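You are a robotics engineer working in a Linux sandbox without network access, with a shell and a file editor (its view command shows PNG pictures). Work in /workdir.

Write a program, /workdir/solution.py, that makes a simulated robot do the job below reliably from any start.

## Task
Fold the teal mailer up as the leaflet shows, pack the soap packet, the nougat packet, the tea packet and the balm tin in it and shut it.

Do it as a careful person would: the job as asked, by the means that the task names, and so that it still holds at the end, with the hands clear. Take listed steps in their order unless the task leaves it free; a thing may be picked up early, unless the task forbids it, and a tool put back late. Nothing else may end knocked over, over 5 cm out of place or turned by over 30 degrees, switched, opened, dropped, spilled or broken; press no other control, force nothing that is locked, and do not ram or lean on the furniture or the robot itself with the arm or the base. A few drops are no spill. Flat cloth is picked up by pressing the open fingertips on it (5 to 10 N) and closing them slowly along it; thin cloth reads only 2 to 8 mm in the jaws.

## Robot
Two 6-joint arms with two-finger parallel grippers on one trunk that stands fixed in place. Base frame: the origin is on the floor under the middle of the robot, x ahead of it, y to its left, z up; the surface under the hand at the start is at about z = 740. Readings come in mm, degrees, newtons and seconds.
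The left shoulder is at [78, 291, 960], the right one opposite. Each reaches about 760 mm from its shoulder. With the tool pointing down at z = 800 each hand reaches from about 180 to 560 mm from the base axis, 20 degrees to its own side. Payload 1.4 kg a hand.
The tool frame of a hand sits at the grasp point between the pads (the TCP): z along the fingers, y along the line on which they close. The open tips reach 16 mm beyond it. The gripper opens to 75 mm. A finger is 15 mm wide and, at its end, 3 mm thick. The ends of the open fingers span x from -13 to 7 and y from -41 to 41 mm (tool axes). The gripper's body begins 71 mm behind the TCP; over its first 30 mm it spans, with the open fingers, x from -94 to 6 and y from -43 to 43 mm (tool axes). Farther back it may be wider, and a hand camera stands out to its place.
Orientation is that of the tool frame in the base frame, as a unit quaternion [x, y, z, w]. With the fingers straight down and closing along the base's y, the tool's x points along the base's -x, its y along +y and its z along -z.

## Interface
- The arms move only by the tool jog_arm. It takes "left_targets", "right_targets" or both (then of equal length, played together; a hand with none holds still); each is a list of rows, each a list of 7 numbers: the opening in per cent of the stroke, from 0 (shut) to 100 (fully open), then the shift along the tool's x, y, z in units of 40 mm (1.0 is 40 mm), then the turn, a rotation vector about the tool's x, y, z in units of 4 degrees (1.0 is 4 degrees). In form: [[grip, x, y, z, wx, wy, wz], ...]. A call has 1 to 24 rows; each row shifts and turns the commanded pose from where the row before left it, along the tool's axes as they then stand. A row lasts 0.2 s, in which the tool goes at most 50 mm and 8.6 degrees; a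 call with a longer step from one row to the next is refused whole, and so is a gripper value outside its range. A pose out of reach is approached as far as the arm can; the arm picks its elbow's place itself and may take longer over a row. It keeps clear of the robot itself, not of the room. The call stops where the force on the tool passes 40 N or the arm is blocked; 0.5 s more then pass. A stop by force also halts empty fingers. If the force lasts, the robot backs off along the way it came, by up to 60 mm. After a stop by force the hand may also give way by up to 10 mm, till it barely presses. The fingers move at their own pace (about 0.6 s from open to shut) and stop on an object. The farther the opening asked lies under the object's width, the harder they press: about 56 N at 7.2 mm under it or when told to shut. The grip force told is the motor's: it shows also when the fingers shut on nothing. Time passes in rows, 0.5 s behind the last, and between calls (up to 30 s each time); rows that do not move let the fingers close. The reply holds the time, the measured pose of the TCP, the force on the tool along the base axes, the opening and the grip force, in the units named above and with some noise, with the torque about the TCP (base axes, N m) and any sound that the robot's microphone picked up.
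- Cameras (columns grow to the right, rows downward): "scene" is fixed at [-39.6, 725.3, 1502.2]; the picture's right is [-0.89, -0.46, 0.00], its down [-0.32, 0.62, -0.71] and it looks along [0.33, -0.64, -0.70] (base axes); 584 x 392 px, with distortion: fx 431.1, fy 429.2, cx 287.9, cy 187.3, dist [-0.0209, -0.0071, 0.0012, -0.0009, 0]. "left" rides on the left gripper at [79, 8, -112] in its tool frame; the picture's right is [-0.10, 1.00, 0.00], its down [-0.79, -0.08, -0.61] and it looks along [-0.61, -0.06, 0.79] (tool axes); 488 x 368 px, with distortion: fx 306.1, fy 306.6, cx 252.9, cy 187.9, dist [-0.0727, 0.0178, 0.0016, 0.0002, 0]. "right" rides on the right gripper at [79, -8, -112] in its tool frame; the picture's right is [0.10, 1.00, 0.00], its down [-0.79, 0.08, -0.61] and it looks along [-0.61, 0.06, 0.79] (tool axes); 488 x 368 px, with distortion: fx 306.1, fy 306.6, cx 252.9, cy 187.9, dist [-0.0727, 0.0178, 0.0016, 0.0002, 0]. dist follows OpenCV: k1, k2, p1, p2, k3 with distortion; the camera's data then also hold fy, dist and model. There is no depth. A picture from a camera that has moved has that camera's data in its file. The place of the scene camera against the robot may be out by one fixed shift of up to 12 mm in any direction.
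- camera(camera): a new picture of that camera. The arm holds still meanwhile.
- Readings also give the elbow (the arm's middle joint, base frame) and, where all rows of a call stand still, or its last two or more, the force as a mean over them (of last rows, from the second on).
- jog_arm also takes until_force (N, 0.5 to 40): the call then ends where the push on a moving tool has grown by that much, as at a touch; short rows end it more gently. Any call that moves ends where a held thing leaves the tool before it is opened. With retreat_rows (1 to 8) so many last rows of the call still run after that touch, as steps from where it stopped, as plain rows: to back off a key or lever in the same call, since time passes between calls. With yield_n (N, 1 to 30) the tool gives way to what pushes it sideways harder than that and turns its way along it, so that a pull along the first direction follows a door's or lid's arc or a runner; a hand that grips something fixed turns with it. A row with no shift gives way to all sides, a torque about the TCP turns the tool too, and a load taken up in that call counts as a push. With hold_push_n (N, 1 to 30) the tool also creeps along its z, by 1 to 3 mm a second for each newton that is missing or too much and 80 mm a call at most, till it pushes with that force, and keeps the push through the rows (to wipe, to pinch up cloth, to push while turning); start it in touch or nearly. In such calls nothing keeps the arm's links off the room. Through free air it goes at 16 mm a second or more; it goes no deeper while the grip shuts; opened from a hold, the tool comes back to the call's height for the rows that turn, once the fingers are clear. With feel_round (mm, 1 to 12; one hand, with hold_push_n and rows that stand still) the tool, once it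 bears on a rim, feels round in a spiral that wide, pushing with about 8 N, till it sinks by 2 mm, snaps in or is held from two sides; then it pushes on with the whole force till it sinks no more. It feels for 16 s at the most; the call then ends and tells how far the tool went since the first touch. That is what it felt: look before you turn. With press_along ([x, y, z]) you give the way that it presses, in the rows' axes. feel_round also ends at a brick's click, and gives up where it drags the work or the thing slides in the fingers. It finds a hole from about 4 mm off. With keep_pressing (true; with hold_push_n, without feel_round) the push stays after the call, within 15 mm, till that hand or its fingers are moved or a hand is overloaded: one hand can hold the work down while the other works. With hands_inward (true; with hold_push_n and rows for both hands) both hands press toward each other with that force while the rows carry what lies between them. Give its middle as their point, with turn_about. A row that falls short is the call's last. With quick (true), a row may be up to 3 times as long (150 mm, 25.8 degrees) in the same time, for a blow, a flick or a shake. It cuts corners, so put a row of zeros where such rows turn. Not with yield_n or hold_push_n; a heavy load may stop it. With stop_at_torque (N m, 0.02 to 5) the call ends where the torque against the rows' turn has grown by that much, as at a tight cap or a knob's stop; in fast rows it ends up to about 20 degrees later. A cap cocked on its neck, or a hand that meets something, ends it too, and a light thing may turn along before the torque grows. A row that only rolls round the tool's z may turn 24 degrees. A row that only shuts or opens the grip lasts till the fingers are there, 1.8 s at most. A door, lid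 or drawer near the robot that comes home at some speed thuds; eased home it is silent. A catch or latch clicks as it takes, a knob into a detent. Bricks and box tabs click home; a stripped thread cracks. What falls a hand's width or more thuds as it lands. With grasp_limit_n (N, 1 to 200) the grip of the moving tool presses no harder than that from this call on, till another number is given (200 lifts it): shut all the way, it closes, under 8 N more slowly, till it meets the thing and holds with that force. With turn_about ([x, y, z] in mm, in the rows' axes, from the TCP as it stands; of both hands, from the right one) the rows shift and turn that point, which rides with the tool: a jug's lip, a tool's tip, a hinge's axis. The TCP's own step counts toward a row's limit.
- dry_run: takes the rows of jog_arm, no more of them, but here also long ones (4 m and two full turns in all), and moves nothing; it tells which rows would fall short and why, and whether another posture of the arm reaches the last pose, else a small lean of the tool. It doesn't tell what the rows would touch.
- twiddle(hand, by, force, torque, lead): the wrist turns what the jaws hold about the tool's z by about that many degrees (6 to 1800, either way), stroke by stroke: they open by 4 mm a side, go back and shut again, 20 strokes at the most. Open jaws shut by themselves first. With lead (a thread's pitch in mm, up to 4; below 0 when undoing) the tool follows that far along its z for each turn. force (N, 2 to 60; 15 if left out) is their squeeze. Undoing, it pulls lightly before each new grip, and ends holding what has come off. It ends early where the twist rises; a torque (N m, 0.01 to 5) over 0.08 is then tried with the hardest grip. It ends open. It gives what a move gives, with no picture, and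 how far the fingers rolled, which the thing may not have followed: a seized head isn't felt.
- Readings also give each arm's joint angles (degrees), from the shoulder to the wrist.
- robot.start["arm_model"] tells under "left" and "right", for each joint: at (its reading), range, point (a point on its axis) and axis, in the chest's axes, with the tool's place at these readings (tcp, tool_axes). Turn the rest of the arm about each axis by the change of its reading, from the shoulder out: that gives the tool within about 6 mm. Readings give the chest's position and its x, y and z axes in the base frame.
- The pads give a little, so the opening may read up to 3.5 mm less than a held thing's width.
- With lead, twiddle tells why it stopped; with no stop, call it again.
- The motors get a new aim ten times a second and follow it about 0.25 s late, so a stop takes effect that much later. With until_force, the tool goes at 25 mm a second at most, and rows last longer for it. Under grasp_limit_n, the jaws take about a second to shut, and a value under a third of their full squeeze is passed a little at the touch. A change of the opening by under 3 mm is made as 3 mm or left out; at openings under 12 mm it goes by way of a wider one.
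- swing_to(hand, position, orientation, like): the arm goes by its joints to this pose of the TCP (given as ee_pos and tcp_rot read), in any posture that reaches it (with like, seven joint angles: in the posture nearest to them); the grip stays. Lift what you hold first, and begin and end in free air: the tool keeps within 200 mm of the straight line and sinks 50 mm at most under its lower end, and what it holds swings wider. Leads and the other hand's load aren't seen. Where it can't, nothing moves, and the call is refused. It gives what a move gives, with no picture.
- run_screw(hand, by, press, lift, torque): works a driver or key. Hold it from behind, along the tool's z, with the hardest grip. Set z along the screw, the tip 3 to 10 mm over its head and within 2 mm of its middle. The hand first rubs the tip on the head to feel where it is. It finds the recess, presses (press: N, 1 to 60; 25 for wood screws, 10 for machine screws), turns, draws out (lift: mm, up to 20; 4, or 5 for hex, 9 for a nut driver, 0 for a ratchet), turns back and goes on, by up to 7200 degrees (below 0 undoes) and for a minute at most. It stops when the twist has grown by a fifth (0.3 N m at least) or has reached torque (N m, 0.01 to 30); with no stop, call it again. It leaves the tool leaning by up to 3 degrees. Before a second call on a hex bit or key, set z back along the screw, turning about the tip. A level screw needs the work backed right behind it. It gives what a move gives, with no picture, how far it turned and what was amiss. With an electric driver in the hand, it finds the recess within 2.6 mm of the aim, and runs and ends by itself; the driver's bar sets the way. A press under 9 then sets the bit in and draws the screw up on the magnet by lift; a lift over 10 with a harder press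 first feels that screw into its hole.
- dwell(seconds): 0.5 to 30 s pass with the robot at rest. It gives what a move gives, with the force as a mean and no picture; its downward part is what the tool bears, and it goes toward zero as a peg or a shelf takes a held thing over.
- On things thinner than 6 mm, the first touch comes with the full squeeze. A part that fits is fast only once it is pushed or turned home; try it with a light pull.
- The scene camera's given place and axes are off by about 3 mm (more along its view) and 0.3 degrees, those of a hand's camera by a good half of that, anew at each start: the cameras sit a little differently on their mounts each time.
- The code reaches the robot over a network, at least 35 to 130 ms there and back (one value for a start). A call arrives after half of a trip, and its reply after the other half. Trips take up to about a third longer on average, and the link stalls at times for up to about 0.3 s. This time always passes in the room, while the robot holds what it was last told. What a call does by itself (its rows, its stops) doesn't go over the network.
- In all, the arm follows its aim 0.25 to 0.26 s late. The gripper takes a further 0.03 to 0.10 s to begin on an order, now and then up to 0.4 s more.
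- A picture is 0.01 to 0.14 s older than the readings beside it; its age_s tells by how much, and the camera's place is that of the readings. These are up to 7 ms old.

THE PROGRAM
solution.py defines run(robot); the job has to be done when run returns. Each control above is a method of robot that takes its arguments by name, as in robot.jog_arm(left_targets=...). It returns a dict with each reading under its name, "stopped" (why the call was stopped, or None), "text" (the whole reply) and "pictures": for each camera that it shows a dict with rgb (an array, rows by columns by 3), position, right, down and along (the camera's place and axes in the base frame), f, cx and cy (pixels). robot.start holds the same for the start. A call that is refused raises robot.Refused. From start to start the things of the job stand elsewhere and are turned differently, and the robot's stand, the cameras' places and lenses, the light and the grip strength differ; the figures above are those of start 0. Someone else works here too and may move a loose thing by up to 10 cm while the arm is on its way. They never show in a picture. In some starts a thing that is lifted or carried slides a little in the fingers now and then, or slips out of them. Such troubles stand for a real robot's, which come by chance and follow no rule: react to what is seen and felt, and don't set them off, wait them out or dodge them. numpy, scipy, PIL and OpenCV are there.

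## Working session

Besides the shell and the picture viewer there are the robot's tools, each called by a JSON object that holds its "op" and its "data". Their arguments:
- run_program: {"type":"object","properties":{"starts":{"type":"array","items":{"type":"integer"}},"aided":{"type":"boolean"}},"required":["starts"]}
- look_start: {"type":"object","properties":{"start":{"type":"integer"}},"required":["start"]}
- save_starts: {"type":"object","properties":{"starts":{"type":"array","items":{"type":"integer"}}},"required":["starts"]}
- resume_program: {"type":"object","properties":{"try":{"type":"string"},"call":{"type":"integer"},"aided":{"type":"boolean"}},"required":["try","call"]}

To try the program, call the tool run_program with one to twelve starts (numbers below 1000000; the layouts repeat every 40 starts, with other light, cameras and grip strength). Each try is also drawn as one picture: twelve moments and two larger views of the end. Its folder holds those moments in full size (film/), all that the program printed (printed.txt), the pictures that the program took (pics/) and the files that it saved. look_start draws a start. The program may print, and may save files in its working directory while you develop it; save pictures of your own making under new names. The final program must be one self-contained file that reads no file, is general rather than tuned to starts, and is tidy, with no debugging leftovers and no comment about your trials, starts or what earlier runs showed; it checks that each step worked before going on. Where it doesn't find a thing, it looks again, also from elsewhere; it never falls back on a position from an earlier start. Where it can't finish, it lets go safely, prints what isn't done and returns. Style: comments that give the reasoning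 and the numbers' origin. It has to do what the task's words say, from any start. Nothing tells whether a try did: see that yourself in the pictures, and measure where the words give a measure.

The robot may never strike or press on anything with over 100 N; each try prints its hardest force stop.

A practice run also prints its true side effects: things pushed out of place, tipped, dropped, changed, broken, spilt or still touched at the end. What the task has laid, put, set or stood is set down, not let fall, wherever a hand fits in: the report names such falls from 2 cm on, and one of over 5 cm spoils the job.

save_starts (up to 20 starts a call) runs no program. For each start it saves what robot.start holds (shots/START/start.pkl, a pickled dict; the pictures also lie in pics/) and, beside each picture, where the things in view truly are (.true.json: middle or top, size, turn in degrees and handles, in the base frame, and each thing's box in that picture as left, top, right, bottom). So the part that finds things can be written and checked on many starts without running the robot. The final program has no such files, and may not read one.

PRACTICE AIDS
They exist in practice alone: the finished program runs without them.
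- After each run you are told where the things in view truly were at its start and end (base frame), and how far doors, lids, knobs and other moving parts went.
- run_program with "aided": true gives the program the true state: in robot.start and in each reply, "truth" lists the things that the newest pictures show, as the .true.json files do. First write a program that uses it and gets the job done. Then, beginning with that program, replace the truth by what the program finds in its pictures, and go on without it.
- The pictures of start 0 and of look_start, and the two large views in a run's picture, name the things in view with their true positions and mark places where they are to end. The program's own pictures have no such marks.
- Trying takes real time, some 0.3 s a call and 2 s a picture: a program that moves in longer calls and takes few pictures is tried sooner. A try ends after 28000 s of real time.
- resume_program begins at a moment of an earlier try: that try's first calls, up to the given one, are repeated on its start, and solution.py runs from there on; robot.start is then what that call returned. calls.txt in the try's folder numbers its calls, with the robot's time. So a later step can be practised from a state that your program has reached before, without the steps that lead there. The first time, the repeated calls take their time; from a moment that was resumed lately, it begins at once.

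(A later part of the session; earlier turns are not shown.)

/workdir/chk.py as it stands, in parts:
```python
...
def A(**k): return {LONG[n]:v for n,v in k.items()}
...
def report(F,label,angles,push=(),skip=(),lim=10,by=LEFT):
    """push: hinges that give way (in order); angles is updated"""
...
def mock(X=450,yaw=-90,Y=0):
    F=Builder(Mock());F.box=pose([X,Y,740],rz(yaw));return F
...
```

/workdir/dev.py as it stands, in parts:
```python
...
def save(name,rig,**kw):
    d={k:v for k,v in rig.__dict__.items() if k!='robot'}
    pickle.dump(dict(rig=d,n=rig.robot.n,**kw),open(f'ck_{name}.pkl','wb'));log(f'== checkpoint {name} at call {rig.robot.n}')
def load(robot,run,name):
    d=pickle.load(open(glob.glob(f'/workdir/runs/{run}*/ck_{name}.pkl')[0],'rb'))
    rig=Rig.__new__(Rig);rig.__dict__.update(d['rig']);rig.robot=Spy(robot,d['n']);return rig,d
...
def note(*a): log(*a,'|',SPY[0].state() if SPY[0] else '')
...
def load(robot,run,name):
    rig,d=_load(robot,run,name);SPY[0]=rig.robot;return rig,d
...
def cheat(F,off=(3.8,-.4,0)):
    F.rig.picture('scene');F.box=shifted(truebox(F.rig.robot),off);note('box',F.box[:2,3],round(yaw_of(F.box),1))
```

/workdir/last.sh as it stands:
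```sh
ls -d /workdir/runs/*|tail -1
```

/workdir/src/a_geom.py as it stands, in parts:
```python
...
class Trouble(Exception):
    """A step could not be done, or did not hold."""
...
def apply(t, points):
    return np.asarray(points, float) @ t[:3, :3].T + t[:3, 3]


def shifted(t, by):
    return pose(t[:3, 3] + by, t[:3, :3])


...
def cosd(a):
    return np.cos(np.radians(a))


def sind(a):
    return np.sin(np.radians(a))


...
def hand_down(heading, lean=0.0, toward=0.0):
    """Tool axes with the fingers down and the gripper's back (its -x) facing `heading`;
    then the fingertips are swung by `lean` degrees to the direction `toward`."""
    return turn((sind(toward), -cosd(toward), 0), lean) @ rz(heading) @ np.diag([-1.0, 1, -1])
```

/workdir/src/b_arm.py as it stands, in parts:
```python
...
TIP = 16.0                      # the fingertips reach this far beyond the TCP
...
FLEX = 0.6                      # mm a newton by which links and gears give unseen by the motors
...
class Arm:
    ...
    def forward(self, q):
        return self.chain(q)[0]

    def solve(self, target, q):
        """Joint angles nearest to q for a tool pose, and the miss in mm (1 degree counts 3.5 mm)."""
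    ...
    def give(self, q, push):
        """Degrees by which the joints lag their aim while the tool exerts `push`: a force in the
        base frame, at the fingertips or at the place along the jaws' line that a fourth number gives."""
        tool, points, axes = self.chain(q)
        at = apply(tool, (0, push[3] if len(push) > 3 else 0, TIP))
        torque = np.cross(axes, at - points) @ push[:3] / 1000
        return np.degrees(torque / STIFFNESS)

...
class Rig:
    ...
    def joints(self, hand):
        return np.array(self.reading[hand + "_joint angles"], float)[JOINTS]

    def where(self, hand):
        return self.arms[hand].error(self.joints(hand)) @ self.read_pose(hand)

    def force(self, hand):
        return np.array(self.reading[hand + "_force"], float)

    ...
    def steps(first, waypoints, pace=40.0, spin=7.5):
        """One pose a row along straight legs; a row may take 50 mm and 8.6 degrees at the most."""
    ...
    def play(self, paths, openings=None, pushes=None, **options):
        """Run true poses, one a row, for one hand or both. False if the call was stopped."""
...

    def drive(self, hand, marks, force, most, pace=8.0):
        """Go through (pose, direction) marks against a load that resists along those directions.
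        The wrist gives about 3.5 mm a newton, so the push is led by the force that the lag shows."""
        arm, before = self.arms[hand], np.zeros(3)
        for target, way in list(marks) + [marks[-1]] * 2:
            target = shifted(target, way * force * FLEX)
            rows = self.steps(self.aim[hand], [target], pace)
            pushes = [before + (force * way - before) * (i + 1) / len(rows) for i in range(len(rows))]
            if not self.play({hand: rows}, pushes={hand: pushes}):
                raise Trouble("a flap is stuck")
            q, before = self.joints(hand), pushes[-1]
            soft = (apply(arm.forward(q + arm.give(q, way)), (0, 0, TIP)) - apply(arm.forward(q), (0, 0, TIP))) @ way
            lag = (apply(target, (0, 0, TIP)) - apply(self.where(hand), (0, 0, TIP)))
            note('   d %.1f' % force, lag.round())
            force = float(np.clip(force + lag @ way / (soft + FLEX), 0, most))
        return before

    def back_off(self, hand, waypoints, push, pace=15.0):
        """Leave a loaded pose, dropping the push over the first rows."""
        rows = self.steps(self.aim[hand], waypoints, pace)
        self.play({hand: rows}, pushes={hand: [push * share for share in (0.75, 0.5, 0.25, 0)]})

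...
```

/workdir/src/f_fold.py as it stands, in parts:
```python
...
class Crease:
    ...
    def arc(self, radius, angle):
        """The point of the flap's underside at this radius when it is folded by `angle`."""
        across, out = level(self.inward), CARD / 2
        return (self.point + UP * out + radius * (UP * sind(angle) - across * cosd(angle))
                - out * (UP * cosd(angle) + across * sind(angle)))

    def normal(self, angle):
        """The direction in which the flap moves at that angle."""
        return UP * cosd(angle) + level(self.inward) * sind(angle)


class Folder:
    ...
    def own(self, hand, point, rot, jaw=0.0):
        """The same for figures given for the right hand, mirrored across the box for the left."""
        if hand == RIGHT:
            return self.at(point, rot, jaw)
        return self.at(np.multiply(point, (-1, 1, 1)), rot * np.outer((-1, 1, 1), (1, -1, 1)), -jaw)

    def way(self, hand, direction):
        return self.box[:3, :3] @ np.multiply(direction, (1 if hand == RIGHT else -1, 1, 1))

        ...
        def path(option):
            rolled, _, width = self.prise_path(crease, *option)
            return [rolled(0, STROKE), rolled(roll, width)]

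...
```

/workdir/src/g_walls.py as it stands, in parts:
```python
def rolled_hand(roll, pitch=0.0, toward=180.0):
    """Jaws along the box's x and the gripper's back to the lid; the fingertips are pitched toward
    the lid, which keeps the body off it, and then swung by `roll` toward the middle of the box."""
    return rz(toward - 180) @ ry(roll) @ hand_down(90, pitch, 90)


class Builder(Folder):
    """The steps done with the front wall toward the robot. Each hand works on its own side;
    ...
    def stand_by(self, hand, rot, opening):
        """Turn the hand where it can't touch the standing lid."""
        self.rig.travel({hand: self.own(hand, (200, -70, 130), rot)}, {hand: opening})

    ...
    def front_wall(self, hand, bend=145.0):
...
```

```bash
cd /workdir; cat src/e_model.py src/f_fold.py src/g_walls.py
```

```text
# ------------------------------------------------------- the jointed mailer

def mirrored(polygon):
    return [(-x, y) for x, y in polygon[::-1]]


def whole(half):
    return half + mirrored([p for p in half if p[0]])


def build_panels():
    """Each panel: its parent, a point of its crease, the direction from it to its parent,
    and its anticlockwise outline on the flat blank."""
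    panels = {
        "floor": (None, (0, 0), 0, whole([(98.3, -56.4), (98.3, 56.4)])),
        "front": ("floor", (0, -56.4), 90, whole([(0, -104.5), (7, -107.5), (10.5, -114.6), (95, -114.6), (95, -56.4)])),
        "back": ("floor", (0, 56.4), -90, whole([(95, 56.4), (95, 114.6)])),
        "lid": ("back", (0, 114.6), -90, whole([(87.2, 114.6), (87.2, 224.3)])),
        "tuck": ("lid", (0, 224.3), -90,
                 whole([(81.9, 224.3), (81.9, 256), (78.6, 266.4), (72, 272.6), (62, 275.8)]))}
    ear = [(95, 60), (146.5, 60), (146.5, 97.6), (122, 110.5), (95, 112.5)]
    right = {
        "front ear": ("front", 95, [(x, -y) for x, y in ear[::-1]]),
        "back ear": ("back", 95, ear),
        "outer": ("floor", 98.3, [(98.3, -57.9), (156.3, -57.9), (156.3, 57.9), (98.3, 57.9)]),
        "top": ("outer", 156.3, [(156.3, -57.9), (163, -54), (163, 54), (156.3, 57.9)]),
        "inner": ("top", 163, [(163, -54), (218.8, -50.9), (218.8, 50.9), (163, 54)]),
        "wing": ("lid", 87.2, [(87.2, 117), (99.5, 120.8), (112, 130), (125.5, 147.6), (135, 164.2),
                               (135, 200.4), (87.2, 216.6)])}
    for name, (parent, x, outline) in right.items():
        for side, sign in ((LEFT, -1), (RIGHT, 1)):
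            panels[f"{side} {name}"] = (f"{side} {parent}" if parent in right else parent, (sign * x, 0),
                                        90 + 90 * sign, outline if sign > 0 else mirrored(outline))
    return {name: (parent, np.array([*at, CARD / 2]), inward, np.array(outline, float))
            for name, (parent, at, inward, outline) in panels.items()}


PANELS = build_panels()


def panel_poses(angles):
    """For each panel, the motion that takes it from the flat blank to its folded place."""
    poses = {}
    for name, (parent, at, inward, _) in PANELS.items():
        rot = turn((-sind(inward), cosd(inward), 0), angles.get(name, 0.0))
        poses[name] = poses.get(parent, np.eye(4)) @ pose(at - rot @ at, rot)
    return poses
# ----------------------------------------------------------------- folding

UP = np.array([0.0, 0.0, 1.0])


def level(degrees):
    return np.array([cosd(degrees), sind(degrees), 0.0])


def other(hand):
    return RIGHT if hand == LEFT else LEFT


class Crease:
    """A point on a crease of the blank lying on the table, the direction from its flap to
    the panel that the flap folds onto, and the flap's length."""

    def __init__(self, x, y, inward, length):
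        self.point, self.inward, self.length = np.array([x, y, 0.0]), inward, length

    def arc(self, radius, angle):
        """The point of the flap's underside at this radius when it is folded by `angle`."""
        across, out = level(self.inward), CARD / 2
        return (self.point + UP * out + radius * (UP * sind(angle) - across * cosd(angle))
                - out * (UP * cosd(angle) + across * sind(angle)))

    def normal(self, angle):
        """The direction in which the flap moves at that angle."""
        return UP * cosd(angle) + level(self.inward) * sind(angle)


class Folder:
    """Hand movements on the mailer, given in its frame."""

    def __init__(self, rig):
        self.rig = rig
        self.box = np.eye(4)

    def at(self, point, rot, jaw=0.0):
        """The tool pose that puts the fingertips (or the one `jaw` mm along the tool's y) on a point."""
        return self.box @ pose(np.asarray(point, float) - rot @ (0, jaw, TIP), rot)

    def own(self, hand, point, rot, jaw=0.0):
        """The same for figures given for the right hand, mirrored across the box for the left."""
        if hand == RIGHT:
            return self.at(point, rot, jaw)
        return self.at(np.multiply(point, (-1, 1, 1)), rot * np.outer((-1, 1, 1), (1, -1, 1)), -jaw)

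    def way(self, hand, direction):
        return self.box[:3, :3] @ np.multiply(direction, (1 if hand == RIGHT else -1, 1, 1))

    def tip(self, hand, jaw=0.0):
        return apply(inv(self.box) @ self.rig.where(hand), (0, jaw, TIP))

    def choose(self, hand, options, path_of):
        """Of several ways to hold the hand, the one that keeps farthest from the joints' limits."""
        scores = [self.rig.ease(hand, path_of(option)) for option in options]
        if max(scores) < 0:
            raise Trouble(f"the {hand} arm can't reach the mailer there")
        return options[int(np.argmax(scores))]

    def park(self, *hands):
        self.rig.travel({h: pose((230, 400 * self.rig.arms[h].side, 1000), hand_down(0)) for h in hands})

    def rise(self, hand, by=70.0):
        aim = self.rig.aim[hand]
        self.rig.play({hand: [aim] + self.rig.steps(aim, [shifted(aim, UP * by)], 25)})

    def press(self, hand, target, force, jaw=0.0):
        """Come down on a pose from 12 mm above, slowly as the table is hard, and lean on it."""
        rig = self.rig
        rows = rig.steps(rig.aim[hand], [shifted(target, UP * 12)], 25)
        rows += rig.steps(rows[-1], [target], 4)
        pushes = [np.zeros(3)] * len(rows) + [(0, 0, -f, jaw) for f in np.linspace(3, force, 5)]
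        rig.play({hand: rows + [target] * 6}, pushes={hand: pushes})

    def hold(self, hand, point, lean, toward, force=15.0):
        """Pin the card down with shut fingertips."""
        def target(heading):
            return self.at((*point, CARD + 3 * sind(lean)), hand_down(heading, lean, toward))

        heading = self.choose(hand, (toward + 90, toward - 90), lambda h: [target(h)])
        self.rig.travel({hand: shifted(target(heading), UP * 80)}, {hand: 0})
        self.press(hand, target(heading), force)
        note('hold', self.tip(hand), self.rig.force(hand))

    def prise_path(self, crease, heading, pitch=0.0):
        across = level(crease.inward)
        jaw = np.sign(hand_down(heading)[:, 1] @ across) / 2
        inside = (STROKE - crease.length) * 0.55

        def rolled(angle, width):
            rot = turn(np.cross(UP, across), angle) @ hand_down(heading, pitch, heading)
            return self.at(crease.point + across * inside + UP * CARD, rot, jaw * width)

        return rolled, jaw, crease.length + inside

    def prise(self, hand, crease, roll=45.0, pitches=(0, 15)):
        """Lift a flap off the table. No fingertip gets under flat card, so one finger presses beside
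        the crease while the other squeezes the flap's edge, and the hand rolls about the first."""
        rig = self.rig

        def path(option):
            rolled, _, width = self.prise_path(crease, *option)
            return [rolled(0, STROKE), rolled(roll, width)]

        option = self.choose(hand, [(crease.inward + s, p) for s in (90, -90) for p in pitches], path)
        rolled, jaw, width = self.prise_path(crease, *option)
        flat, force = -2.5, 22.0        # the outer finger stands on the table, a card's thickness lower
        rig.travel({hand: shifted(rolled(flat, STROKE), UP * 60)}, {hand: STROKE})
        self.press(hand, rolled(flat, STROKE), force, 0.7 * jaw * STROKE)
        rig.play({hand: [rolled(flat, width)] * 6}, {hand: 0}, {hand: [(0, 0, -force, 0.85 * jaw * width)]},
                 grasp_limit_n=12)
        caught = rig.gap(hand)
        note('prise', option, 'caught', caught, width, self.tip(hand, jaw * caught))
        # The pressing finger slides about 10 mm toward the crease as the flap comes up.
        rows = [rolled(a, width - a / 4) for a in np.arange(flat, roll, 2.5)] + [rolled(roll, width - roll / 4)] * 8
        rig.play({hand: rows}, pushes={hand: [(0, 0, -force, 1.1 * jaw * width)]})
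        note('  kept', rig.gap(hand))
        rig.play({hand: [rolled(roll, width)] * 3}, {hand: width + 3},
                 {hand: [(0, 0, -f, jaw * width) for f in (force, force / 2, 0)]}, grasp_limit_n=200)
        rig.move(hand, shifted(rolled(roll * 0.8, width), UP * 25), shifted(rolled(roll / 3, width), UP * 75), pace=20)
        note('  off')
        return caught > crease.length - 3

    def back_wall(self, hand, bend=145.0):
        rig, holder = self.rig, other(hand)
        back = Crease(0, 56.4, -90, 58)

        def mark(point, lean):
            return self.own(hand, point, hand_down(180, lean, -90))

        self.hold(holder, (0, -32), 54, 90, 20)
        scoop = [mark((0, 292, 64), 55), mark((0, 292, 14), 55), mark((0, 290, 4), 55), mark((0, 262, 4), 55)]
        lift = [mark((0, y, z), 57) for y, z in ((258, 30), (245, 80), (205, 125), (160, 150), (115, 140), (88, 95))]
        sweep = [(mark(back.arc(50, a), lean), self.way(hand, back.normal(a)))
                 for a, lean in ((80, 55), (100, 47), (120, 38), (135, 33), (bend, 30))]
        rig.travel({hand: scoop[0]}, {hand: 0})
        rig.move(hand, scoop[1], pace=20)
        rig.move(hand, *scoop[2:], pace=5)
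        note('under', self.tip(hand))
        rig.move(hand, *lift, pace=12)
        push = rig.drive(hand, sweep, 3, 12)
        rig.robot.dwell(seconds=20)
        rig.back_off(hand, [p for p, _ in sweep[-2::-1]] + [mark((0, 110, 75), 55), mark((70, 135, 205), 55)], push)
        self.rise(holder, 15)
        rig.move(holder, shifted(rig.aim[holder], self.box[:3, :3] @ (0, -90, 70)))
        note('off')
def rolled_hand(roll, pitch=0.0, toward=180.0):
    """Jaws along the box's x and the gripper's back to the lid; the fingertips are pitched toward
    the lid, which keeps the body off it, and then swung by `roll` toward the middle of the box."""
    return rz(toward - 180) @ ry(roll) @ hand_down(90, pitch, 90)


class Builder(Folder):
    """The steps done with the front wall toward the robot. Each hand works on its own side;
    figures are given for the right one and mirrored for the left."""

    def carry(self, hand, goal, lid=85.0):
        """Take the blank by the top of its standing lid and set it down at `goal`."""
        rig, start = self.rig, self.box
        grasp = inv(start) @ self.own(hand, Crease(35, 56.4, -90, 219).arc(160, lid), hand_down(180, 45, 180))
        clear = grasp @ pose((0, 0, -45))
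        way = [shifted(blend(start, goal, s), UP * up) @ grasp for s, up in ((0, 35), (0.33, 35), (0.67, 35), (1, 35))]
        above = shifted(start @ clear, UP * 50)
        rig.travel({hand: above}, {hand: STROKE})
        rig.move(hand, start @ grasp, pace=15)
        rig.grip(hand, 0)
        note('gripped', rig.gap(hand))
        rig.move(hand, *way, pace=12, spin=4)
        rig.settle(hand, way[-1])
        note('carried')
        rig.move(hand, shifted(rig.aim[hand], UP * -35), pace=8)
        rig.grip(hand, STROKE)
        rig.move(hand, goal @ grasp @ pose((0, 0, -130)), pace=20)
        self.box = goal
        note('put')

    def stand_by(self, hand, rot, opening):
        """Turn the hand where it can't touch the standing lid."""
        self.rig.travel({hand: self.own(hand, (200, -70, 130), rot)}, {hand: opening})

    def pin(self, hand, point=(-2, 0), gap=50.0, pitch=40.0, tilt=0.0):
        """Press the floor down from the side. Two spread fingertips also keep it from turning."""
        rot, (x, y) = rx(tilt) @ hand_down(180, pitch, 180), point
        self.stand_by(hand, rot, gap)
        self.rig.move(hand, self.own(hand, (x + 60, -12, 100), rot), self.own(hand, (x + 10, y / 2, 50), rot))
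        self.press(hand, self.own(hand, (x, y, CARD + 5), rot), 28)
        note('pin', self.tip(hand), self.rig.force(hand))

    def unpin(self, hand):
        rig = self.rig
        rig.play({hand: [rig.aim[hand]] * 2})
        rig.move(hand, *(shifted(rig.aim[hand], self.way(hand, by)) for by in ((10, -5, 50), (40, -15, 95), (170, -50, 120))),
                 pace=30)

    def front_wall(self, hand, bend=145.0):
        rig, x, gap = self.rig, 18, 30
        front = Crease(x, -56.4, 90, 58.2)

        def mark(point, lean):
            return self.own(hand, point, rx(lean) @ hand_down(180, 42, 180), gap / 2)

        scoop = [mark((x, -126, 50), 30), mark((x, -124, 18), 33), mark((x, -122, 10), 35), mark((x, -103, 10), 35)]
        sweep = [(mark(front.arc(r, a), lean), self.way(hand, front.normal(a))) for r, a, lean in
                 ((47, 22, 38), (46, 42, 40), (46, 65, 40), (46, 90, 40), (46, 112, 40), (47, 130, 40), (48, bend, 40))]
        self.pin(other(hand), (22, 20), 0, 47, 10)
        rig.travel({hand: scoop[0]}, {hand: gap})
        rig.move(hand, scoop[1], pace=20)
        rig.move(hand, *scoop[2:], pace=5)
        note('under', self.tip(hand, -rig.arms[hand].side * gap / 2))
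        push = rig.drive(hand, sweep, 3, 12)
        rig.robot.dwell(seconds=20)
        rig.back_off(hand, [p for p, _ in sweep[-2:-5:-1]] + [mark((x + 20, -95, 90), 30)], push)
        self.unpin(other(hand))
        note('off')

    def ear(self, hand, end, bend=140.0):
        """Swing the ear of the back (end = 1) or front wall (-1) into the box."""
        rig = self.rig

        def mark(radius, angle, toward, behind=9.0):
            x = radius * cosd(angle) + behind * sind(angle)
            y = behind * cosd(angle) - radius * sind(angle)
            return (self.own(hand, (95 + x, end * (57 + y), 32), rolled_hand(52, 0, toward)),
                    self.way(hand, (-sind(angle), -end * cosd(angle), 0)))

        if end > 0:
            marks = [mark(75, 0, 175, 28), mark(39, 0, 175, 28), mark(39, 30, 170), mark(39, 60, 160),
                     mark(39, 90, 152), mark(39, 115, 145), mark(39, bend, 142, 4)]
        else:
            marks = [mark(75, 0, 160, 45), mark(39, 0, 160, 32), mark(39, 30, 160), mark(39, 60, 155),
                     mark(39, 90, 155), mark(39, 115, 155), mark(39, bend, 155, 6)]
        poses = [p for p, _ in marks]
        rig.travel({hand: shifted(poses[0], UP * 50)}, {hand: 0})
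        rig.move(hand, *poses[:2], pace=20)
        push = rig.drive(hand, marks[2:], 1, 6)
        rig.robot.dwell(seconds=10)
        rig.back_off(hand, poses[-2:-4:-1] + [shifted(poses[-3], self.way(hand, (60, 0, 50)))], push)
        note('off')
```

{"op": "resume_program", "data": {"try": "036_start8", "call": 85, "aided": true}}

```text
start 8: the program ran to its end; ended at 222 s after 21 calls; force stops 0; side effects: none; picture: runs/037_start8/film.png
truly, at the start (base frame, mm): teal mailer middle [376.0, -87.0, 741.0], turned -10.0 degrees; soap packet middle [225.0, 265.0, 751.0], turned -72.0 degrees; teal mailer inside top [376.0, -83.0, 743.0], turned -10.0 degrees; nougat packet middle [215.0, 170.0, 750.0], turned 69.0 degrees; tea packet middle [242.0, -246.0, 751.0], turned 179.0 degrees; balm tin middle [375.0, -298.0, 751.0], turned 119.0 degrees; teal mailer left lid wing middle [299.0, 100.0, 741.0], turned to 0.0 degrees (shut 90.0, open 0.0); teal mailer lid middle [405.0, 80.0, 741.0], turned to -0.0 degrees (shut 90.0, open 0.0); teal mailer left back ear middle [273.0, 17.0, 741.0], turned to 0.0 degrees (shut 90.0, open 0.0); teal mailer tuck flap middle [419.0, 159.0, 741.0], turned to -0.0 degrees (shut 90.0, open 0.0); teal mailer back wall middle [391.0, -2.0, 741.0], turned to -0.0 degrees (shut 90.0, open 0.0); teal mailer left outer wall middle [250.0, -64.0, 741.0], turned to -0.0 degrees (shut 90.0, open 0.0); teal mailer left front ear middle [243.0, -148.0, 741.0], turned to -0.0 degrees (shut 90.0, open 0.0); teal mailer left wall top middle [218.0, -59.0, 741.0], turned to 0.0 degrees (shut 90.0, open 0.0); teal mailer front wall middle [361.0, -171.0, 741.0], turned to 0.0 degrees (shut 90.0, open 0.0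); teal mailer left inner wall middle [187.0, -53.0, 741.0], turned to 0.0 degrees (shut 90.0, open 0.0)
truly, at the end (base frame, mm): teal mailer middle [445.0, 5.0, 741.0], turned -95.0 degrees; soap packet middle [225.0, 265.0, 751.0], turned -72.0 degrees; teal mailer inside top [449.0, 5.0, 743.0], turned -95.0 degrees; nougat packet middle [215.0, 170.0, 750.0], turned 69.0 degrees; tea packet middle [242.0, -246.0, 751.0], turned 179.0 degrees; balm tin middle [375.0, -298.0, 751.0], turned 119.0 degrees; teal mailer right lid wing middle [510.0, -109.0, 854.0], turned to 0.0 degrees (shut 90.0, open 0.0); teal mailer right inner wall middle [429.0, -186.0, 742.0], turned to -0.0 degrees (shut 90.0, open 0.0); teal mailer right wall top middle [431.0, -154.0, 742.0], turned to -0.0 degrees (shut 90.0, open 0.0); teal mailer left front ear middle [375.0, 131.0, 755.0], turned to 0.0 degrees (shut 90.0, open 0.0); teal mailer right outer wall middle [434.0, -122.0, 742.0], turned to 0.4 degrees (shut 90.0, open 0.0); teal mailer right front ear middle [355.0, -108.0, 755.0], turned to 0.0 degrees (shut 90.0, open 0.0); teal mailer right back ear middle [496.0, -119.0, 769.0], turned to -0.6 degrees (shut 90.0, open 0.0); teal mailer left inner wall middle [461.0, 196.0, 742.0], turned to -0.0 degrees (shut 90.0, open 0.0); teal mailer left wall top middle [458.0, 164.0, 742.0], turned to -0.1 degrees (shut 90.0, open 0.0); teal mailer left outer wall middle [455.0, 132.0, 742.0], turned to 0.2 degrees (shut 90.0, open 0.0)
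truly, parts that move: teal mailer left lid wing turns from 90 (shut) to 0 (open) degrees: 0 at the start, 0 to 0.1 on the way, 0.1 at the end; teal mailer lid turns from 90 (shut) to 0 (open) degrees: -0 at the start, -0.1 to 10.6 on the way, 0.5 at the end; teal mailer left back ear turns from 90 (shut) to 0 (open) degrees: 0 at the start, -13.2 to 0 on the way, -0.6 at the end; teal mailer tuck flap turns from 90 (shut) to 0 (open) degrees: -0 at the start, -0 to 17.9 on the way, 10.3 at the end; teal mailer back wall turns from 90 (shut) to 0 (open) degrees: -0 at the start, -0 to 141.1 on the way, 80.6 at the end; teal mailer left outer wall turns from 90 (shut) to 0 (open) degrees: -0 at the start, -0 to 0.3 on the way, 0.2 at the end; teal mailer left front ear turns from 90 (shut) to 0 (open) degrees: -0 at the start, -0 to -0 on the way, 0 at the end; teal mailer left wall top turns from 90 (shut) to 0 (open) degrees: 0 at the start, -0.1 to 0 on the way, -0.1 at the end
```

```bash
cd /workdir; cat $(sh last.sh)/log.txt; cat chk.py; cat t2.py
```

```text
pin [33.7 12.3 -6.3] [-1.4 -0.5 24.8] | #88 F=22 B=83 x=434 y=2 yaw=-89
under [ -18.3 -103.1   10.8] | #91 
   d 3.0 [-5.  3. -4.] | #92 F=33
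   d 2.4 [1. 1. 2.] | #93 F=39
   d 2.7 [9. 0. 7.] | #94 F=49
   d 3.9 [16. -6. 15.] | #95 F=55 x=437 yaw=-91
   d 6.4 [ 19. -13.  24.] | #96 B=81 x=442 y=5 yaw=-94
   d 8.7 [ 21. -21.  31.] | #97 x=445
   d 6.8 [ 28. -20.  24.] | #98 
   d 5.1 [ 28. -20.  25.] | #99 
   d 3.0 [ 27. -19.  25.] | #100 
off | #104 F=30
box [448.8   4.6] -94.7 | #106 
== checkpoint front at call 106
Traceback (most recent call last):
  File "/workdir/dev.py", line 73, in run
    try: f(robot)
         ~^^^^^^^
  File "solution.py", line 8, in run
    assert spy.angles()['F']>60
           ~~~~~~~~~~~~^^^^^
KeyError: 'F'

wall 69
from dev import *
LONG={'F':'front','B':'back','lid':'lid','T':'tuck','lfe':'left front ear','rfe':'right front ear','lbe':'left back ear','rbe':'right back ear','lo':'left outer','lt':'left top','li':'left inner','ro':'right outer','rt':'right top','ri':'right inner','lw':'left wing','rw':'right wing'}
SH={v:k for k,v in LONG.items()};SH['floor']='floor'
def A(**k): return {LONG[n]:v for n,v in k.items()}
def boxpts(x0,x1,y0,y1,z0,z1,d=6):
    g=[np.linspace(a,b,max(2,int(abs(b-a)/d)+1)) for a,b in((x0,x1),(y0,y1),(z0,z1))]
    P=np.stack(np.meshgrid(*g,indexing='ij'),-1);m=np.zeros(P.shape[:3],bool);m[[0,-1]]=1;m[:,[0,-1]]=1;m[:,:,[0,-1]]=1
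    return P[m]
def cyl(a,b,r,d=7):
    a=np.array(a,float);b=np.array(b,float);u=unit(b-a);v=unit(np.cross(u,[.3,.5,.8]));w=np.cross(u,v)
    t=np.linspace(0,1,int(np.linalg.norm(b-a)/d)+2);an=np.linspace(0,6.283,int(6.283*r/d)+3)
    return (a+t[:,None,None]*(b-a)+r*(np.cos(an)[:,None]*v+np.sin(an)[:,None]*w)).reshape(-1,3)
_c={}
def cloud(gap):
    gap=round(gap)
    if gap in _c: return _c[gap]
    out={}
    for s,n in((1,'+'),(-1,'-')):
        t=[];f=[]
        for h in np.arange(0,87,3.):
            x0=-8-min(h,78)*(86/78);th=3+min(h,78)*25/78
            p=boxpts(x0,7,gap/2,gap/2+th,16-h,16-h,3);p=p[(np.isclose(p[:,0],x0))|(np.isclose(p[:,0],7))|np.isclose(p[:,1],gap/2)|np.isclose(p[:,1],gap/2+th)]
            (t if h<12 else f).append(np.unique(p,axis=0)*[1,s,1])
        out['tip'+n]=np.vstack(t);out['fin'+n]=np.vstack(f)
    out['rail']=boxpts(-94,6,-45,45,-101,-71);out['motor']=cyl((-44,0,-101),(-44,0,-190),34)
    out['cam']=np.vstack([cyl((-10,0,-130),(75,0,-122),7),boxpts(72,100,-22,22,-135,-105)])
    _c[gap]=out;return out
def polydist(P,poly):
    a=poly;b=np.roll(poly,-1,0);e=b-a;d=P[:,None,:2]-a
    t=np.clip((d*e).sum(-1)/(e*e).sum(-1),0,1);dist=np.linalg.norm(d-t[...,None]*e,axis=-1).min(1)
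    cr=((a[:,1]>P[:,None,1])!=(b[:,1]>P[:,None,1]))&(d[...,0]<d[...,1]*e[:,0]/(e[:,1]+1e-12));dist[cr.sum(1)%2==1]=0
    return np.hypot(dist,np.maximum(np.abs(P[:,2]-1.5)-1.5,0))
ARMS=offline(8)
def handpts(hand,T,gap,B,q=None):
    """T in box frame"""
    out={k:apply(T,v) for k,v in cloud(gap).items()}
    if q is not None:
        _,P,_=ARMS[hand].chain(q);P=apply(inv(B),P)
        out['wrist']=np.vstack([cyl(P[3],P[4],36,10),cyl(P[4],P[5],34,10)]);out['fore']=cyl(P[2],P[3],36,14)
    return out
def near(pts,angles,lim=12,skip=()):
    ps=panel_poses(angles);res={}
    for n,(par,at,inw,poly) in PANELS.items():
        if SH[n] in skip: continue
        Ti=inv(ps[n]);lo=poly.min(0)-lim;hi=poly.max(0)+lim
        for k,p in pts.items():
            l=apply(Ti,p);l=l[(np.abs(l[:,2]-1.5)<lim+1.5)&(l[:,:2]>lo).all(1)&(l[:,:2]<hi).all(1)]
            if len(l):
                d=polydist(l,poly).min()
                if d<lim: res[SH[n]+':'+k]=int(d)
    for k,p in pts.items():
        if not k.startswith(('tip','fin')) and p[:,2].min()<lim: res['table:'+k]=int(p[:,2].min())
    return res
from scipy.spatial import cKDTree
def hh(a,b):
    return int(cKDTree(np.vstack(list(a.values()))).query(np.vstack(list(b.values())),distance_upper_bound=60)[0].clip(0,60).min())
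class FakeRig(Rig):
    def __init__(s): s.arms=ARMS
FR=FakeRig()
def tp(p,R,jaw=0): return pose(np.asarray(p,float)-R@(0,jaw,TIP),R)
def check(hand,T,gap,angles,B,otherq=None,lim=12,skip=('floor',),q0=None):
    q=ARMS[hand].posture(B@T) if q0 is None else q0
    ok=q is not None and FR.trace(hand,[B@T],q)
    if ok: q=ok[1][0]
    r=near(handpts(hand,T,gap,B,q),angles,lim,skip)
    s=('m%d'%ARMS[hand].margin(q) if ok else 'UNREACH' if q is None else 'PLATE/LIM')
    if otherq is not None and q is not None:
        qs=(q,otherq) if hand==LEFT else (otherq,q);s+=' arm%s'%(clearance(ARMS,qs,(gap,0) if hand==LEFT else (0,gap)),)
    return q,s+' '+' '.join(f'{k}={v}' for k,v in r.items())
def draw(scenes,out='v/a.png',sc=1.0):
    rows=[]
    for hands,angles in scenes:
        ims=[]
        for ax in([[1,0,0],[0,-1,0]],[[1,0,0],[0,0,-1]],[[0,1,0],[0,0,-1]]):
            W,H=int(520*sc),int(320*sc);im=np.full((H,W,3),255,np.uint8);ax=np.array(ax,float);o=np.array([W/2,H/2 if ax[1,1] else H-15])
            f=lambda p:(p@ax.T*sc+o).astype(np.int32)
            for pts,c in zip(hands,[(200,60,60),(60,60,200)]):
                for p in pts.values():
                    u=f(p);u=u[(u>=0).all(1)&(u<[W,H]).all(1)];im[u[:,1],u[:,0]]=c
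            ps=panel_poses(angles)
            for n,(_,_,_,poly) in PANELS.items(): cv2.polylines(im,[f(apply(ps[n],np.c_[poly,0*poly[:,0]+1.5]))],True,(0,120,0),1)
            cv2.rectangle(im,(0,0),(W-1,H-1),(180,180,180));ims.append(im)
        rows.append(np.hstack(ims))
    cv2.imwrite(out,np.vstack(rows))
class Dummy:
    def __getattr__(s,n): return lambda **k:None
class Mock(Rig):
    """follows true poses exactly and records them"""
    def __init__(s):
        s.arms=ARMS;s.robot=Dummy();s.opening={h:75 for h in HANDS};s.rec=[]
        s.aim={h:pose((230,400*ARMS[h].side,1000),hand_down(0)) for h in HANDS};s.q={h:ARMS[h].posture(s.aim[h]) for h in HANDS};s.qc=dict(s.q)
    def joints(s,h): return s.q[h]
    def where(s,h): return s.aim[h]
    def force(s,h): return np.zeros(3)
    def gap(s,h): return 65
    def play(s,paths,openings=None,pushes=None,**o):
        n=max(len(p) for p in paths.values());pl={}
        for h,p in paths.items():
            p=list(p)+[p[-1]]*(n-len(p));t=s.trace(h,p,pushes=(pushes or {}).get(h))
            if t is None:
                k=next(i for i in range(1,n+1) if s.trace(h,p[:i],pushes=(pushes or {}).get(h)) is None)
                raise Trouble(f'{h} cant reach row {k}/{n} {apply(p[k-1],(0,0,16))} {ARMS[h].posture(p[k-1])}')
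            g=list(np.atleast_1d((openings or {}).get(h,s.opening[h])));pl[h]=p,s.trace(h,p)[1],g+[g[-1]]*(n-len(g)),t[1]
        for i in range(n):
            for h,(p,q,g,qc) in pl.items(): s.aim[h],s.q[h],s.opening[h],s.qc[h]=p[i],q[i],g[i],qc[i]
            s.rec.append((list(pl),dict(s.aim),dict(s.q),dict(s.opening),dict(s.qc)))
        return True
def report(F,label,angles,push=(),skip=(),lim=10,by=LEFT):
    """push: hinges that give way (in order); angles is updated"""
    rig=F.rig;worst={};mm=99;ac=(999,);B=F.box;last=None;ang=dict(angles);snap=[]
    kids=lambda n:[n]+[k for c,v in PANELS.items() if v[0]==n for k in kids(c)]
    for i,(hs,aim,q,op,qc) in enumerate(rig.rec):
        pts={h:handpts(h,inv(B)@aim[h],op[h],B,q[h]) for h in HANDS if h in hs or push}
        for n in push:
            for _ in range(60):
                if not near({k:v for k,v in pts[by].items() if k[:3] in('tip','fin')},ang,.8,[v for k,v in SH.items() if k not in kids(LONG[n])]): break
                ang[LONG[n]]=ang.get(LONG[n],0)+1
        sk=['floor',*skip]
        if len(pts)==2:
            d=hh(*pts.values())
            if d<worst.get('hands',(25,))[0]: worst['hands']=(d,i)
        for h in pts:
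            for k,v in near(pts[h],ang,lim,sk).items():
                if h==by and k.split(':')[1][:3] in('tip','fin') and any(LONG.get(k.split(':')[0]) in kids(LONG[n]) for n in push): continue
                k=h[0].upper()+'.'+k.rstrip('+-')
                if v<worst.get(k,(99,))[0]: worst[k]=(v,i)
        mm=min(mm,*[ARMS[h].margin(qc[h]) for h in hs]);ac=min(ac,clearance(ARMS,(qc[LEFT],qc[RIGHT]),(op[LEFT],op[RIGHT]))+(i,))
        snap.append(([pts[h] for h in pts],dict(ang)))
    print(f'{label}: n={len(rig.rec)} m={mm:.0f} arm={ac}',*[f'{n}->{ang.get(LONG[n])}' for n in push],*[f'{k}={v[0]}@{v[1]}' for k,v in worst.items()])
    rig.rec=[];return snap
def mock(X=450,yaw=-90,Y=0):
    F=Builder(Mock());F.box=pose([X,Y,740],rz(yaw));return F
import dev;dev.note=lambda *a:None
from chk import *
F=mock(435);a=A(B=85,F=21,T=15);F.stand_by(LEFT,hand_down(180),50);F.rig.rec=[]
F.front_wall(LEFT);report(F,'front',a,['F']);a.update(A(F=85))
F.stand_by(LEFT,rolled_hand(52,0,160),0);F.pin(RIGHT);report(F,'sb',a)
F.ear(LEFT,1);s=report(F,'lbe',a,['lbe']);a.update(A(lbe=85))
F.ear(LEFT,-1);s2=report(F,'lfe',a,['lfe'])
```

View /workdir/runs/037_start8/film.png

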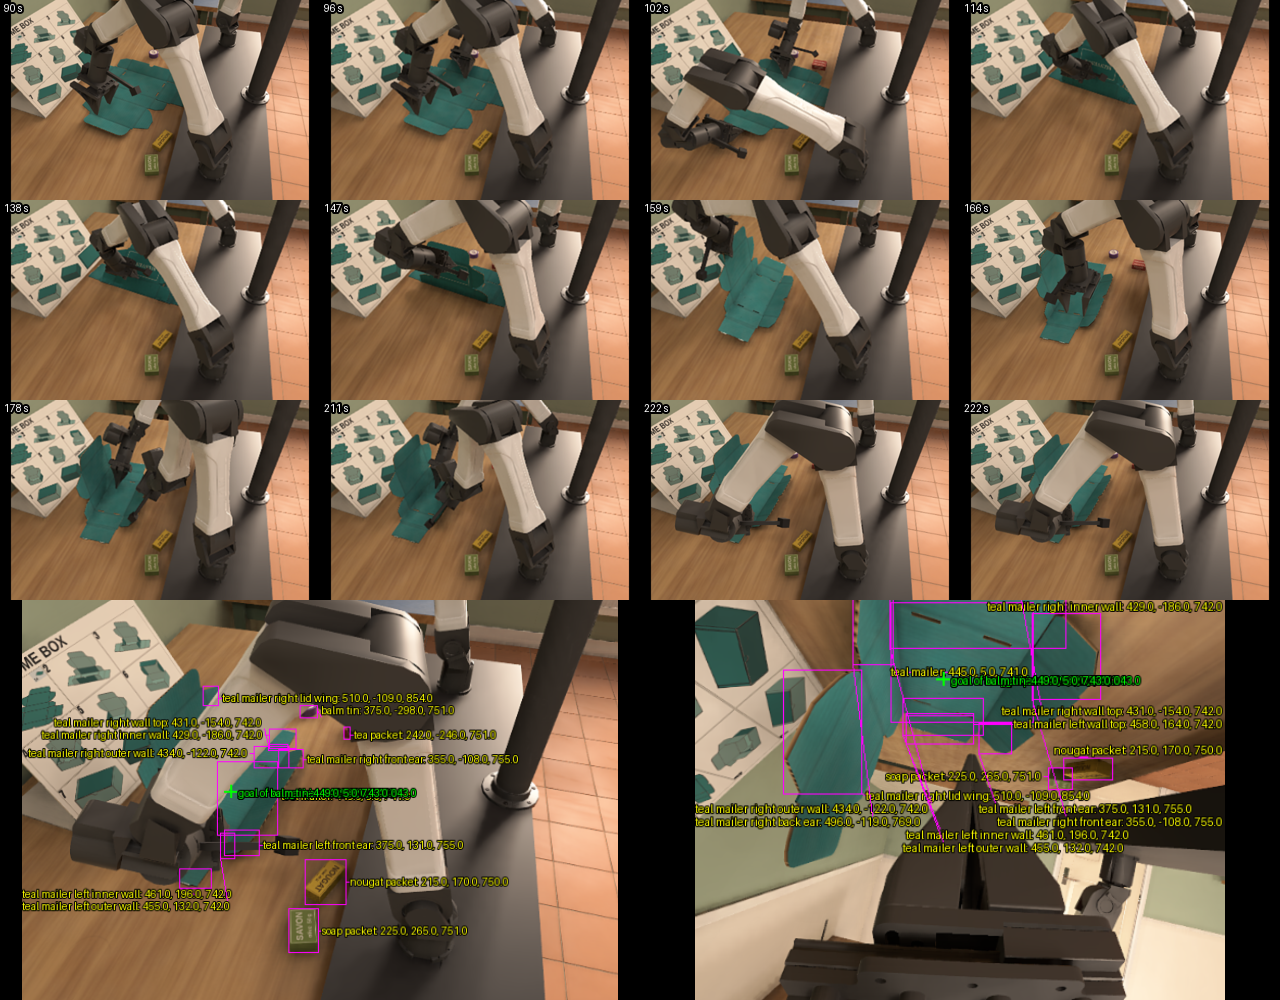

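```bash
cd /workdir; ls runs/037_start8 runs/037_start8/film runs/037_start8/pics; tail -25 runs/037_start8/calls.txt | cut -c1-200
```

```text
runs/037_start8:
calls.txt
ck_front.pkl
film
film.png
log.txt
pics
printed.txt
solution.py

runs/037_start8/film:
00_90s.png
01_96s.png
02_102s.png
03_114s.png
04_138s.png
05_147s.png
06_159s.png
07_166s.png
08_178s.png
09_211s.png
10_222s.png
11_222s.png

runs/037_start8/pics:
110_scene.json
110_scene.png
134_scene.json
134_scene.png
82 161.8 s jog_arm
83 163.7 s jog_arm
84 166.1 s jog_arm
85 166.2 s camera
86 170.0 s jog_arm
87 171.8 s jog_arm
88 174.6 s jog_arm
89 178.4 s jog_arm
90 179.5 s jog_arm
91 181.4 s jog_arm
92 182.3 s jog_arm
93 183.4 s jog_arm
94 184.6 s jog_arm
95 185.8 s jog_arm
96 186.9 s jog_arm
97 187.9 s jog_arm
98 189.0 s jog_arm
99 189.9 s jog_arm
100 190.6 s jog_arm
101 211.2 s dwell
102 213.4 s jog_arm
103 214.9 s jog_arm
104 217.3 s jog_arm
105 221.9 s jog_arm
106 222.2 s camera
```

```bash
cd /workdir; python -c "
import cv2,numpy as np
a=[cv2.imread(f'runs/037_start8/film/{n}.png') for n in ('08_178s','09_211s')]
print(a[0].shape)
h,w=a[0].shape[:2]
c=[cv2.resize(x[int(.1*h):int(.8*h),int(.15*w):int(.7*w)],None,fx=2.2*584/w,fy=2.2*584/w,interpolation=cv2.INTER_CUBIC) for x in a]
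cv2.imwrite('v/a.png',np.hstack(c))"
```

```text
(400, 640, 3)
```

View /workdir/v/a.png

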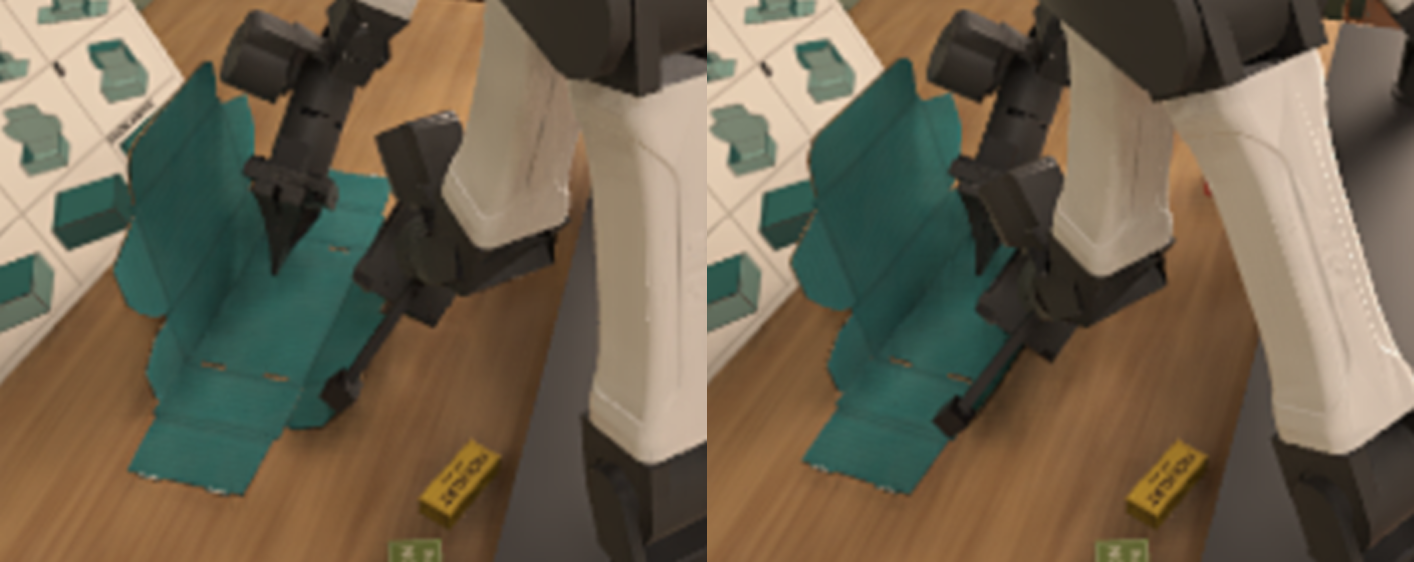

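```bash
cd /workdir; python - <<'E'
import re
p='src/b_arm.py';s=open(p).read()
a=s.index('    def drive(');b=s.index('    def back_off(')
s=s[:a]+'''    def drive(self, hand, waypoints, most, jaw=0.0, push=(0, 0, 0), pace=8.0):
        """Follow poses against a load. The arm gives 2 to 8 mm a newton, so after each short step
        the lag is turned into the force that is missing, and the next step is led by that force."""
        arm, push, tip = self.arms[hand], np.array(push, float), (0, jaw, TIP)
        marks = self.steps(self.aim[hand], waypoints, pace)
        for mark in marks + marks[-1:]:
            for _ in range(4):
                if not self.play({hand: [shifted(mark, push * FLEX)]}, pushes={hand: [(*push, jaw)]}):
                    raise Trouble("a flap is stuck")
                q = self.joints(hand)
                soft = np.array([apply(arm.forward(q + arm.give(q, (*way, jaw))), tip) for way in np.eye(3)]).T
                soft += FLEX * np.eye(3) - apply(arm.forward(q), tip)[:, None]
                lag = apply(mark, tip) + push * FLEX - apply(self.where(hand), tip)
                note('   d', push, lag.round())
                push += 0.8 * np.linalg.solve(soft + 0.5 * np.eye(3), lag)
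                push *= min(1.0, most / np.linalg.norm(push))
                if np.linalg.norm(lag) < 6:
                    break
            else:
                break
        return push

'''+s[b:]
open(p,'w').write(s)
p='src/g_walls.py';s=open(p).read()
s=s.replace('''        sweep = [(mark(front.arc(r, a), lean), self.way(hand, front.normal(a))) for r, a, lean in
                 ((47, 22, 38), (46, 42, 40), (46, 65, 40), (46, 90, 40), (46, 112, 40), (47, 130, 40), (48, bend, 40))]
''','''        sweep = [mark(front.arc(48, a), 40) for a in np.linspace(22, bend, 15)]
''').replace('''        push = rig.drive(hand, sweep, 3, 12)
        rig.robot.dwell(seconds=20)
        rig.back_off(hand, [p for p, _ in sweep[-2:-5:-1]] + [mark((x + 20, -95, 90), 30)], push)''','''        push = rig.drive(hand, sweep, 14, -rig.arms[hand].side * gap / 2)
        rig.robot.dwell(seconds=20)
        rig.back_off(hand, sweep[-3:-9:-2] + [mark((x + 20, -95, 90), 30)], push)''')
s=s.replace('''            return (self.own(hand, (95 + x, end * (57 + y), 32), rolled_hand(52, 0, toward)),
                    self.way(hand, (-sind(angle), -end * cosd(angle), 0)))
''','''            return self.own(hand, (95 + x, end * (57 + y), 32), rolled_hand(52, 0, toward))
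''').replace("poses = [p for p, _ in marks]","poses = marks").replace("rig.drive(hand, marks[2:], 1, 6)","rig.drive(hand, marks[2:], 7)")
open(p,'w').write(s)
p='src/f_fold.py';s=open(p).read()
s=s.replace('''        sweep = [(mark(back.arc(50, a), lean), self.way(hand, back.normal(a)))
                 for a, lean in''','''        sweep = [mark(back.arc(50, a), lean) for a, lean in''').replace("rig.drive(hand, sweep, 3, 12)","rig.drive(hand, sweep, 12)").replace("[p for p, _ in sweep[-2::-1]]","sweep[-2::-1]")
open(p,'w').write(s)
E
cat > solution.py <<'E'
import sys; sys.path.insert(0,'/workdir')
from dev import *
@guarded
def run(robot):
    rig,d=load(robot,'036','turned');spy=rig.robot;F=Builder(rig);F.box=d['B']
    F.front_wall(LEFT)
    F.stand_by(LEFT,rolled_hand(52,0,160),0);cheat(F);save('front',rig,B=F.box)
E
python -c "
from chk import *
F=mock(438);a=A(B=85,F=21,T=15);F.stand_by(LEFT,hand_down(180),50);F.rig.rec=[]
F.front_wall(LEFT);report(F,'front',a,['F'])" 2>&1 | tail -3
```

```text
/workdir/src/b_arm.py:247: RuntimeWarning: divide by zero encountered in scalar divide
  push *= min(1.0, most / np.linalg.norm(push))
front: n=91 m=10 arm=(63, 'g+', 'back', 80) F->153 R.lid:rail=6@25 R.rw:rail=6@24 R.F:rail=1@67 R.rfe:rail=5@66 hands=19@71 R.F:fin=3@69
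```

{"op": "resume_program", "data": {"try": "036_start8", "call": 85, "aided": true}}

```text
start 8: the program ran to its end; ended at 218 s after 18 calls; force stops 0; side effects: none; picture: runs/038_start8/film.png
truly, at the start (base frame, mm): teal mailer middle [376.0, -87.0, 741.0], turned -10.0 degrees; soap packet middle [225.0, 265.0, 751.0], turned -72.0 degrees; teal mailer inside top [376.0, -83.0, 743.0], turned -10.0 degrees; nougat packet middle [215.0, 170.0, 750.0], turned 69.0 degrees; tea packet middle [242.0, -246.0, 751.0], turned 179.0 degrees; balm tin middle [375.0, -298.0, 751.0], turned 119.0 degrees; teal mailer left lid wing middle [299.0, 100.0, 741.0], turned to 0.0 degrees (shut 90.0, open 0.0); teal mailer lid middle [405.0, 80.0, 741.0], turned to -0.0 degrees (shut 90.0, open 0.0); teal mailer left back ear middle [273.0, 17.0, 741.0], turned to 0.0 degrees (shut 90.0, open 0.0); teal mailer tuck flap middle [419.0, 159.0, 741.0], turned to -0.0 degrees (shut 90.0, open 0.0); teal mailer back wall middle [391.0, -2.0, 741.0], turned to -0.0 degrees (shut 90.0, open 0.0); teal mailer left outer wall middle [250.0, -64.0, 741.0], turned to -0.0 degrees (shut 90.0, open 0.0); teal mailer left front ear middle [243.0, -148.0, 741.0], turned to -0.0 degrees (shut 90.0, open 0.0); teal mailer left wall top middle [218.0, -59.0, 741.0], turned to 0.0 degrees (shut 90.0, open 0.0); teal mailer front wall middle [361.0, -171.0, 741.0], turned to 0.0 degrees (shut 90.0, open 0.0); teal mailer left inner wall middle [187.0, -53.0, 741.0], turned to 0.0 degrees (shut 90.0, open 0.0)
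truly, at the end (base frame, mm): teal mailer middle [436.0, 2.0, 741.0], turned -90.0 degrees; soap packet middle [225.0, 265.0, 751.0], turned -72.0 degrees; teal mailer inside top [440.0, 2.0, 743.0], turned -90.0 degrees; nougat packet middle [215.0, 170.0, 750.0], turned 69.0 degrees; tea packet middle [242.0, -246.0, 751.0], turned 179.0 degrees; balm tin middle [375.0, -298.0, 751.0], turned 119.0 degrees; teal mailer right inner wall middle [435.0, -189.0, 743.0], turned to -0.0 degrees (shut 90.0, open 0.0); teal mailer right lid wing middle [509.0, -106.0, 854.0], turned to 0.0 degrees (shut 90.0, open 0.0); teal mailer right wall top middle [435.0, -158.0, 742.0], turned to -0.0 degrees (shut 90.0, open 0.0); teal mailer left front ear middle [355.0, 123.0, 753.0], turned to 0.0 degrees (shut 90.0, open 0.0); teal mailer right outer wall middle [435.0, -125.0, 742.0], turned to 0.6 degrees (shut 90.0, open 0.0); teal mailer right front ear middle [354.0, -117.0, 753.0], turned to 0.0 degrees (shut 90.0, open 0.0); teal mailer left inner wall middle [437.0, 194.0, 742.0], turned to -0.0 degrees (shut 90.0, open 0.0); teal mailer right back ear middle [496.0, -118.0, 769.0], turned to -0.6 degrees (shut 90.0, open 0.0); teal mailer left wall top middle [437.0, 162.0, 742.0], turned to -0.1 degrees (shut 90.0, open 0.0); teal mailer left outer wall middle [437.0, 130.0, 742.0], turned to 0.1 degrees (shut 90.0, open 0.0)
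truly, parts that move: teal mailer left lid wing turns from 90 (shut) to 0 (open) degrees: 0 at the start, 0 to 0.1 on the way, 0.1 at the end; teal mailer lid turns from 90 (shut) to 0 (open) degrees: -0 at the start, -0 to 0.5 on the way, 0.5 at the end; teal mailer left back ear turns from 90 (shut) to 0 (open) degrees: 0 at the start, -0.6 to 0 on the way, -0.6 at the end; teal mailer tuck flap turns from 90 (shut) to 0 (open) degrees: -0 at the start, -0 to 10.3 on the way, 10.3 at the end; teal mailer back wall turns from 90 (shut) to 0 (open) degrees: -0 at the start, -0 to 82.9 on the way, 81.3 at the end; teal mailer left outer wall turns from 90 (shut) to 0 (open) degrees: -0 at the start, -0 to 0.2 on the way, 0.1 at the end; teal mailer left front ear turns from 90 (shut) to 0 (open) degrees: -0 at the start, -0 to -0 on the way, 0 at the end; teal mailer left wall top turns from 90 (shut) to 0 (open) degrees: 0 at the start, -0.1 to 0 on the way, -0.1 at the end
```

```bash
cd /workdir; cat $(sh last.sh)/log.txt
```

```text
pin [33.9 15.5 -6.4] [ 0.2  0.3 24.3] | #88 F=22 B=83 x=434 y=2 yaw=-89
under [ -18.3 -103.7   10.7] | #91 
   d [0. 0. 0.] [0. 1. 1.] | #92 
   d [-0.1  0.3  0.4] [ 2. -1.  3.] | #93 
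   d [-0.1  0.3  0.7] [ 5. -3.  5.] | #94 F=26
   d [0.4 0.1 0.9] [ 4. -3.  4.] | #95 
   d [ 0.8 -0.2  0.9] [ 5. -3.  4.] | #96 
   d [ 1.4 -0.6  0.8] [ 5. -3.  3.] | #97 
off | #101 F=24 x=436
box [439.8   1.9] -90.5 | #103 
== checkpoint front at call 103
wall 59
```

```bash
cd /workdir; python - <<'E'
p='src/b_arm.py';s=open(p).read()
s=s.replace("for _ in range(4):\n                if not self.play({hand: [shifted(mark","for _ in range(7):\n                if not self.play({hand: [shifted(mark")
s=s.replace("push += 0.8 * np.linalg.solve","push += np.linalg.solve").replace("push *= min(1.0, most / np.linalg.norm(push))","push *= most / max(most, np.linalg.norm(push))").replace("if np.linalg.norm(lag) < 6:","if np.linalg.norm(lag) < 8:")
open(p,'w').write(s)
E
```

```text
(no output)
```

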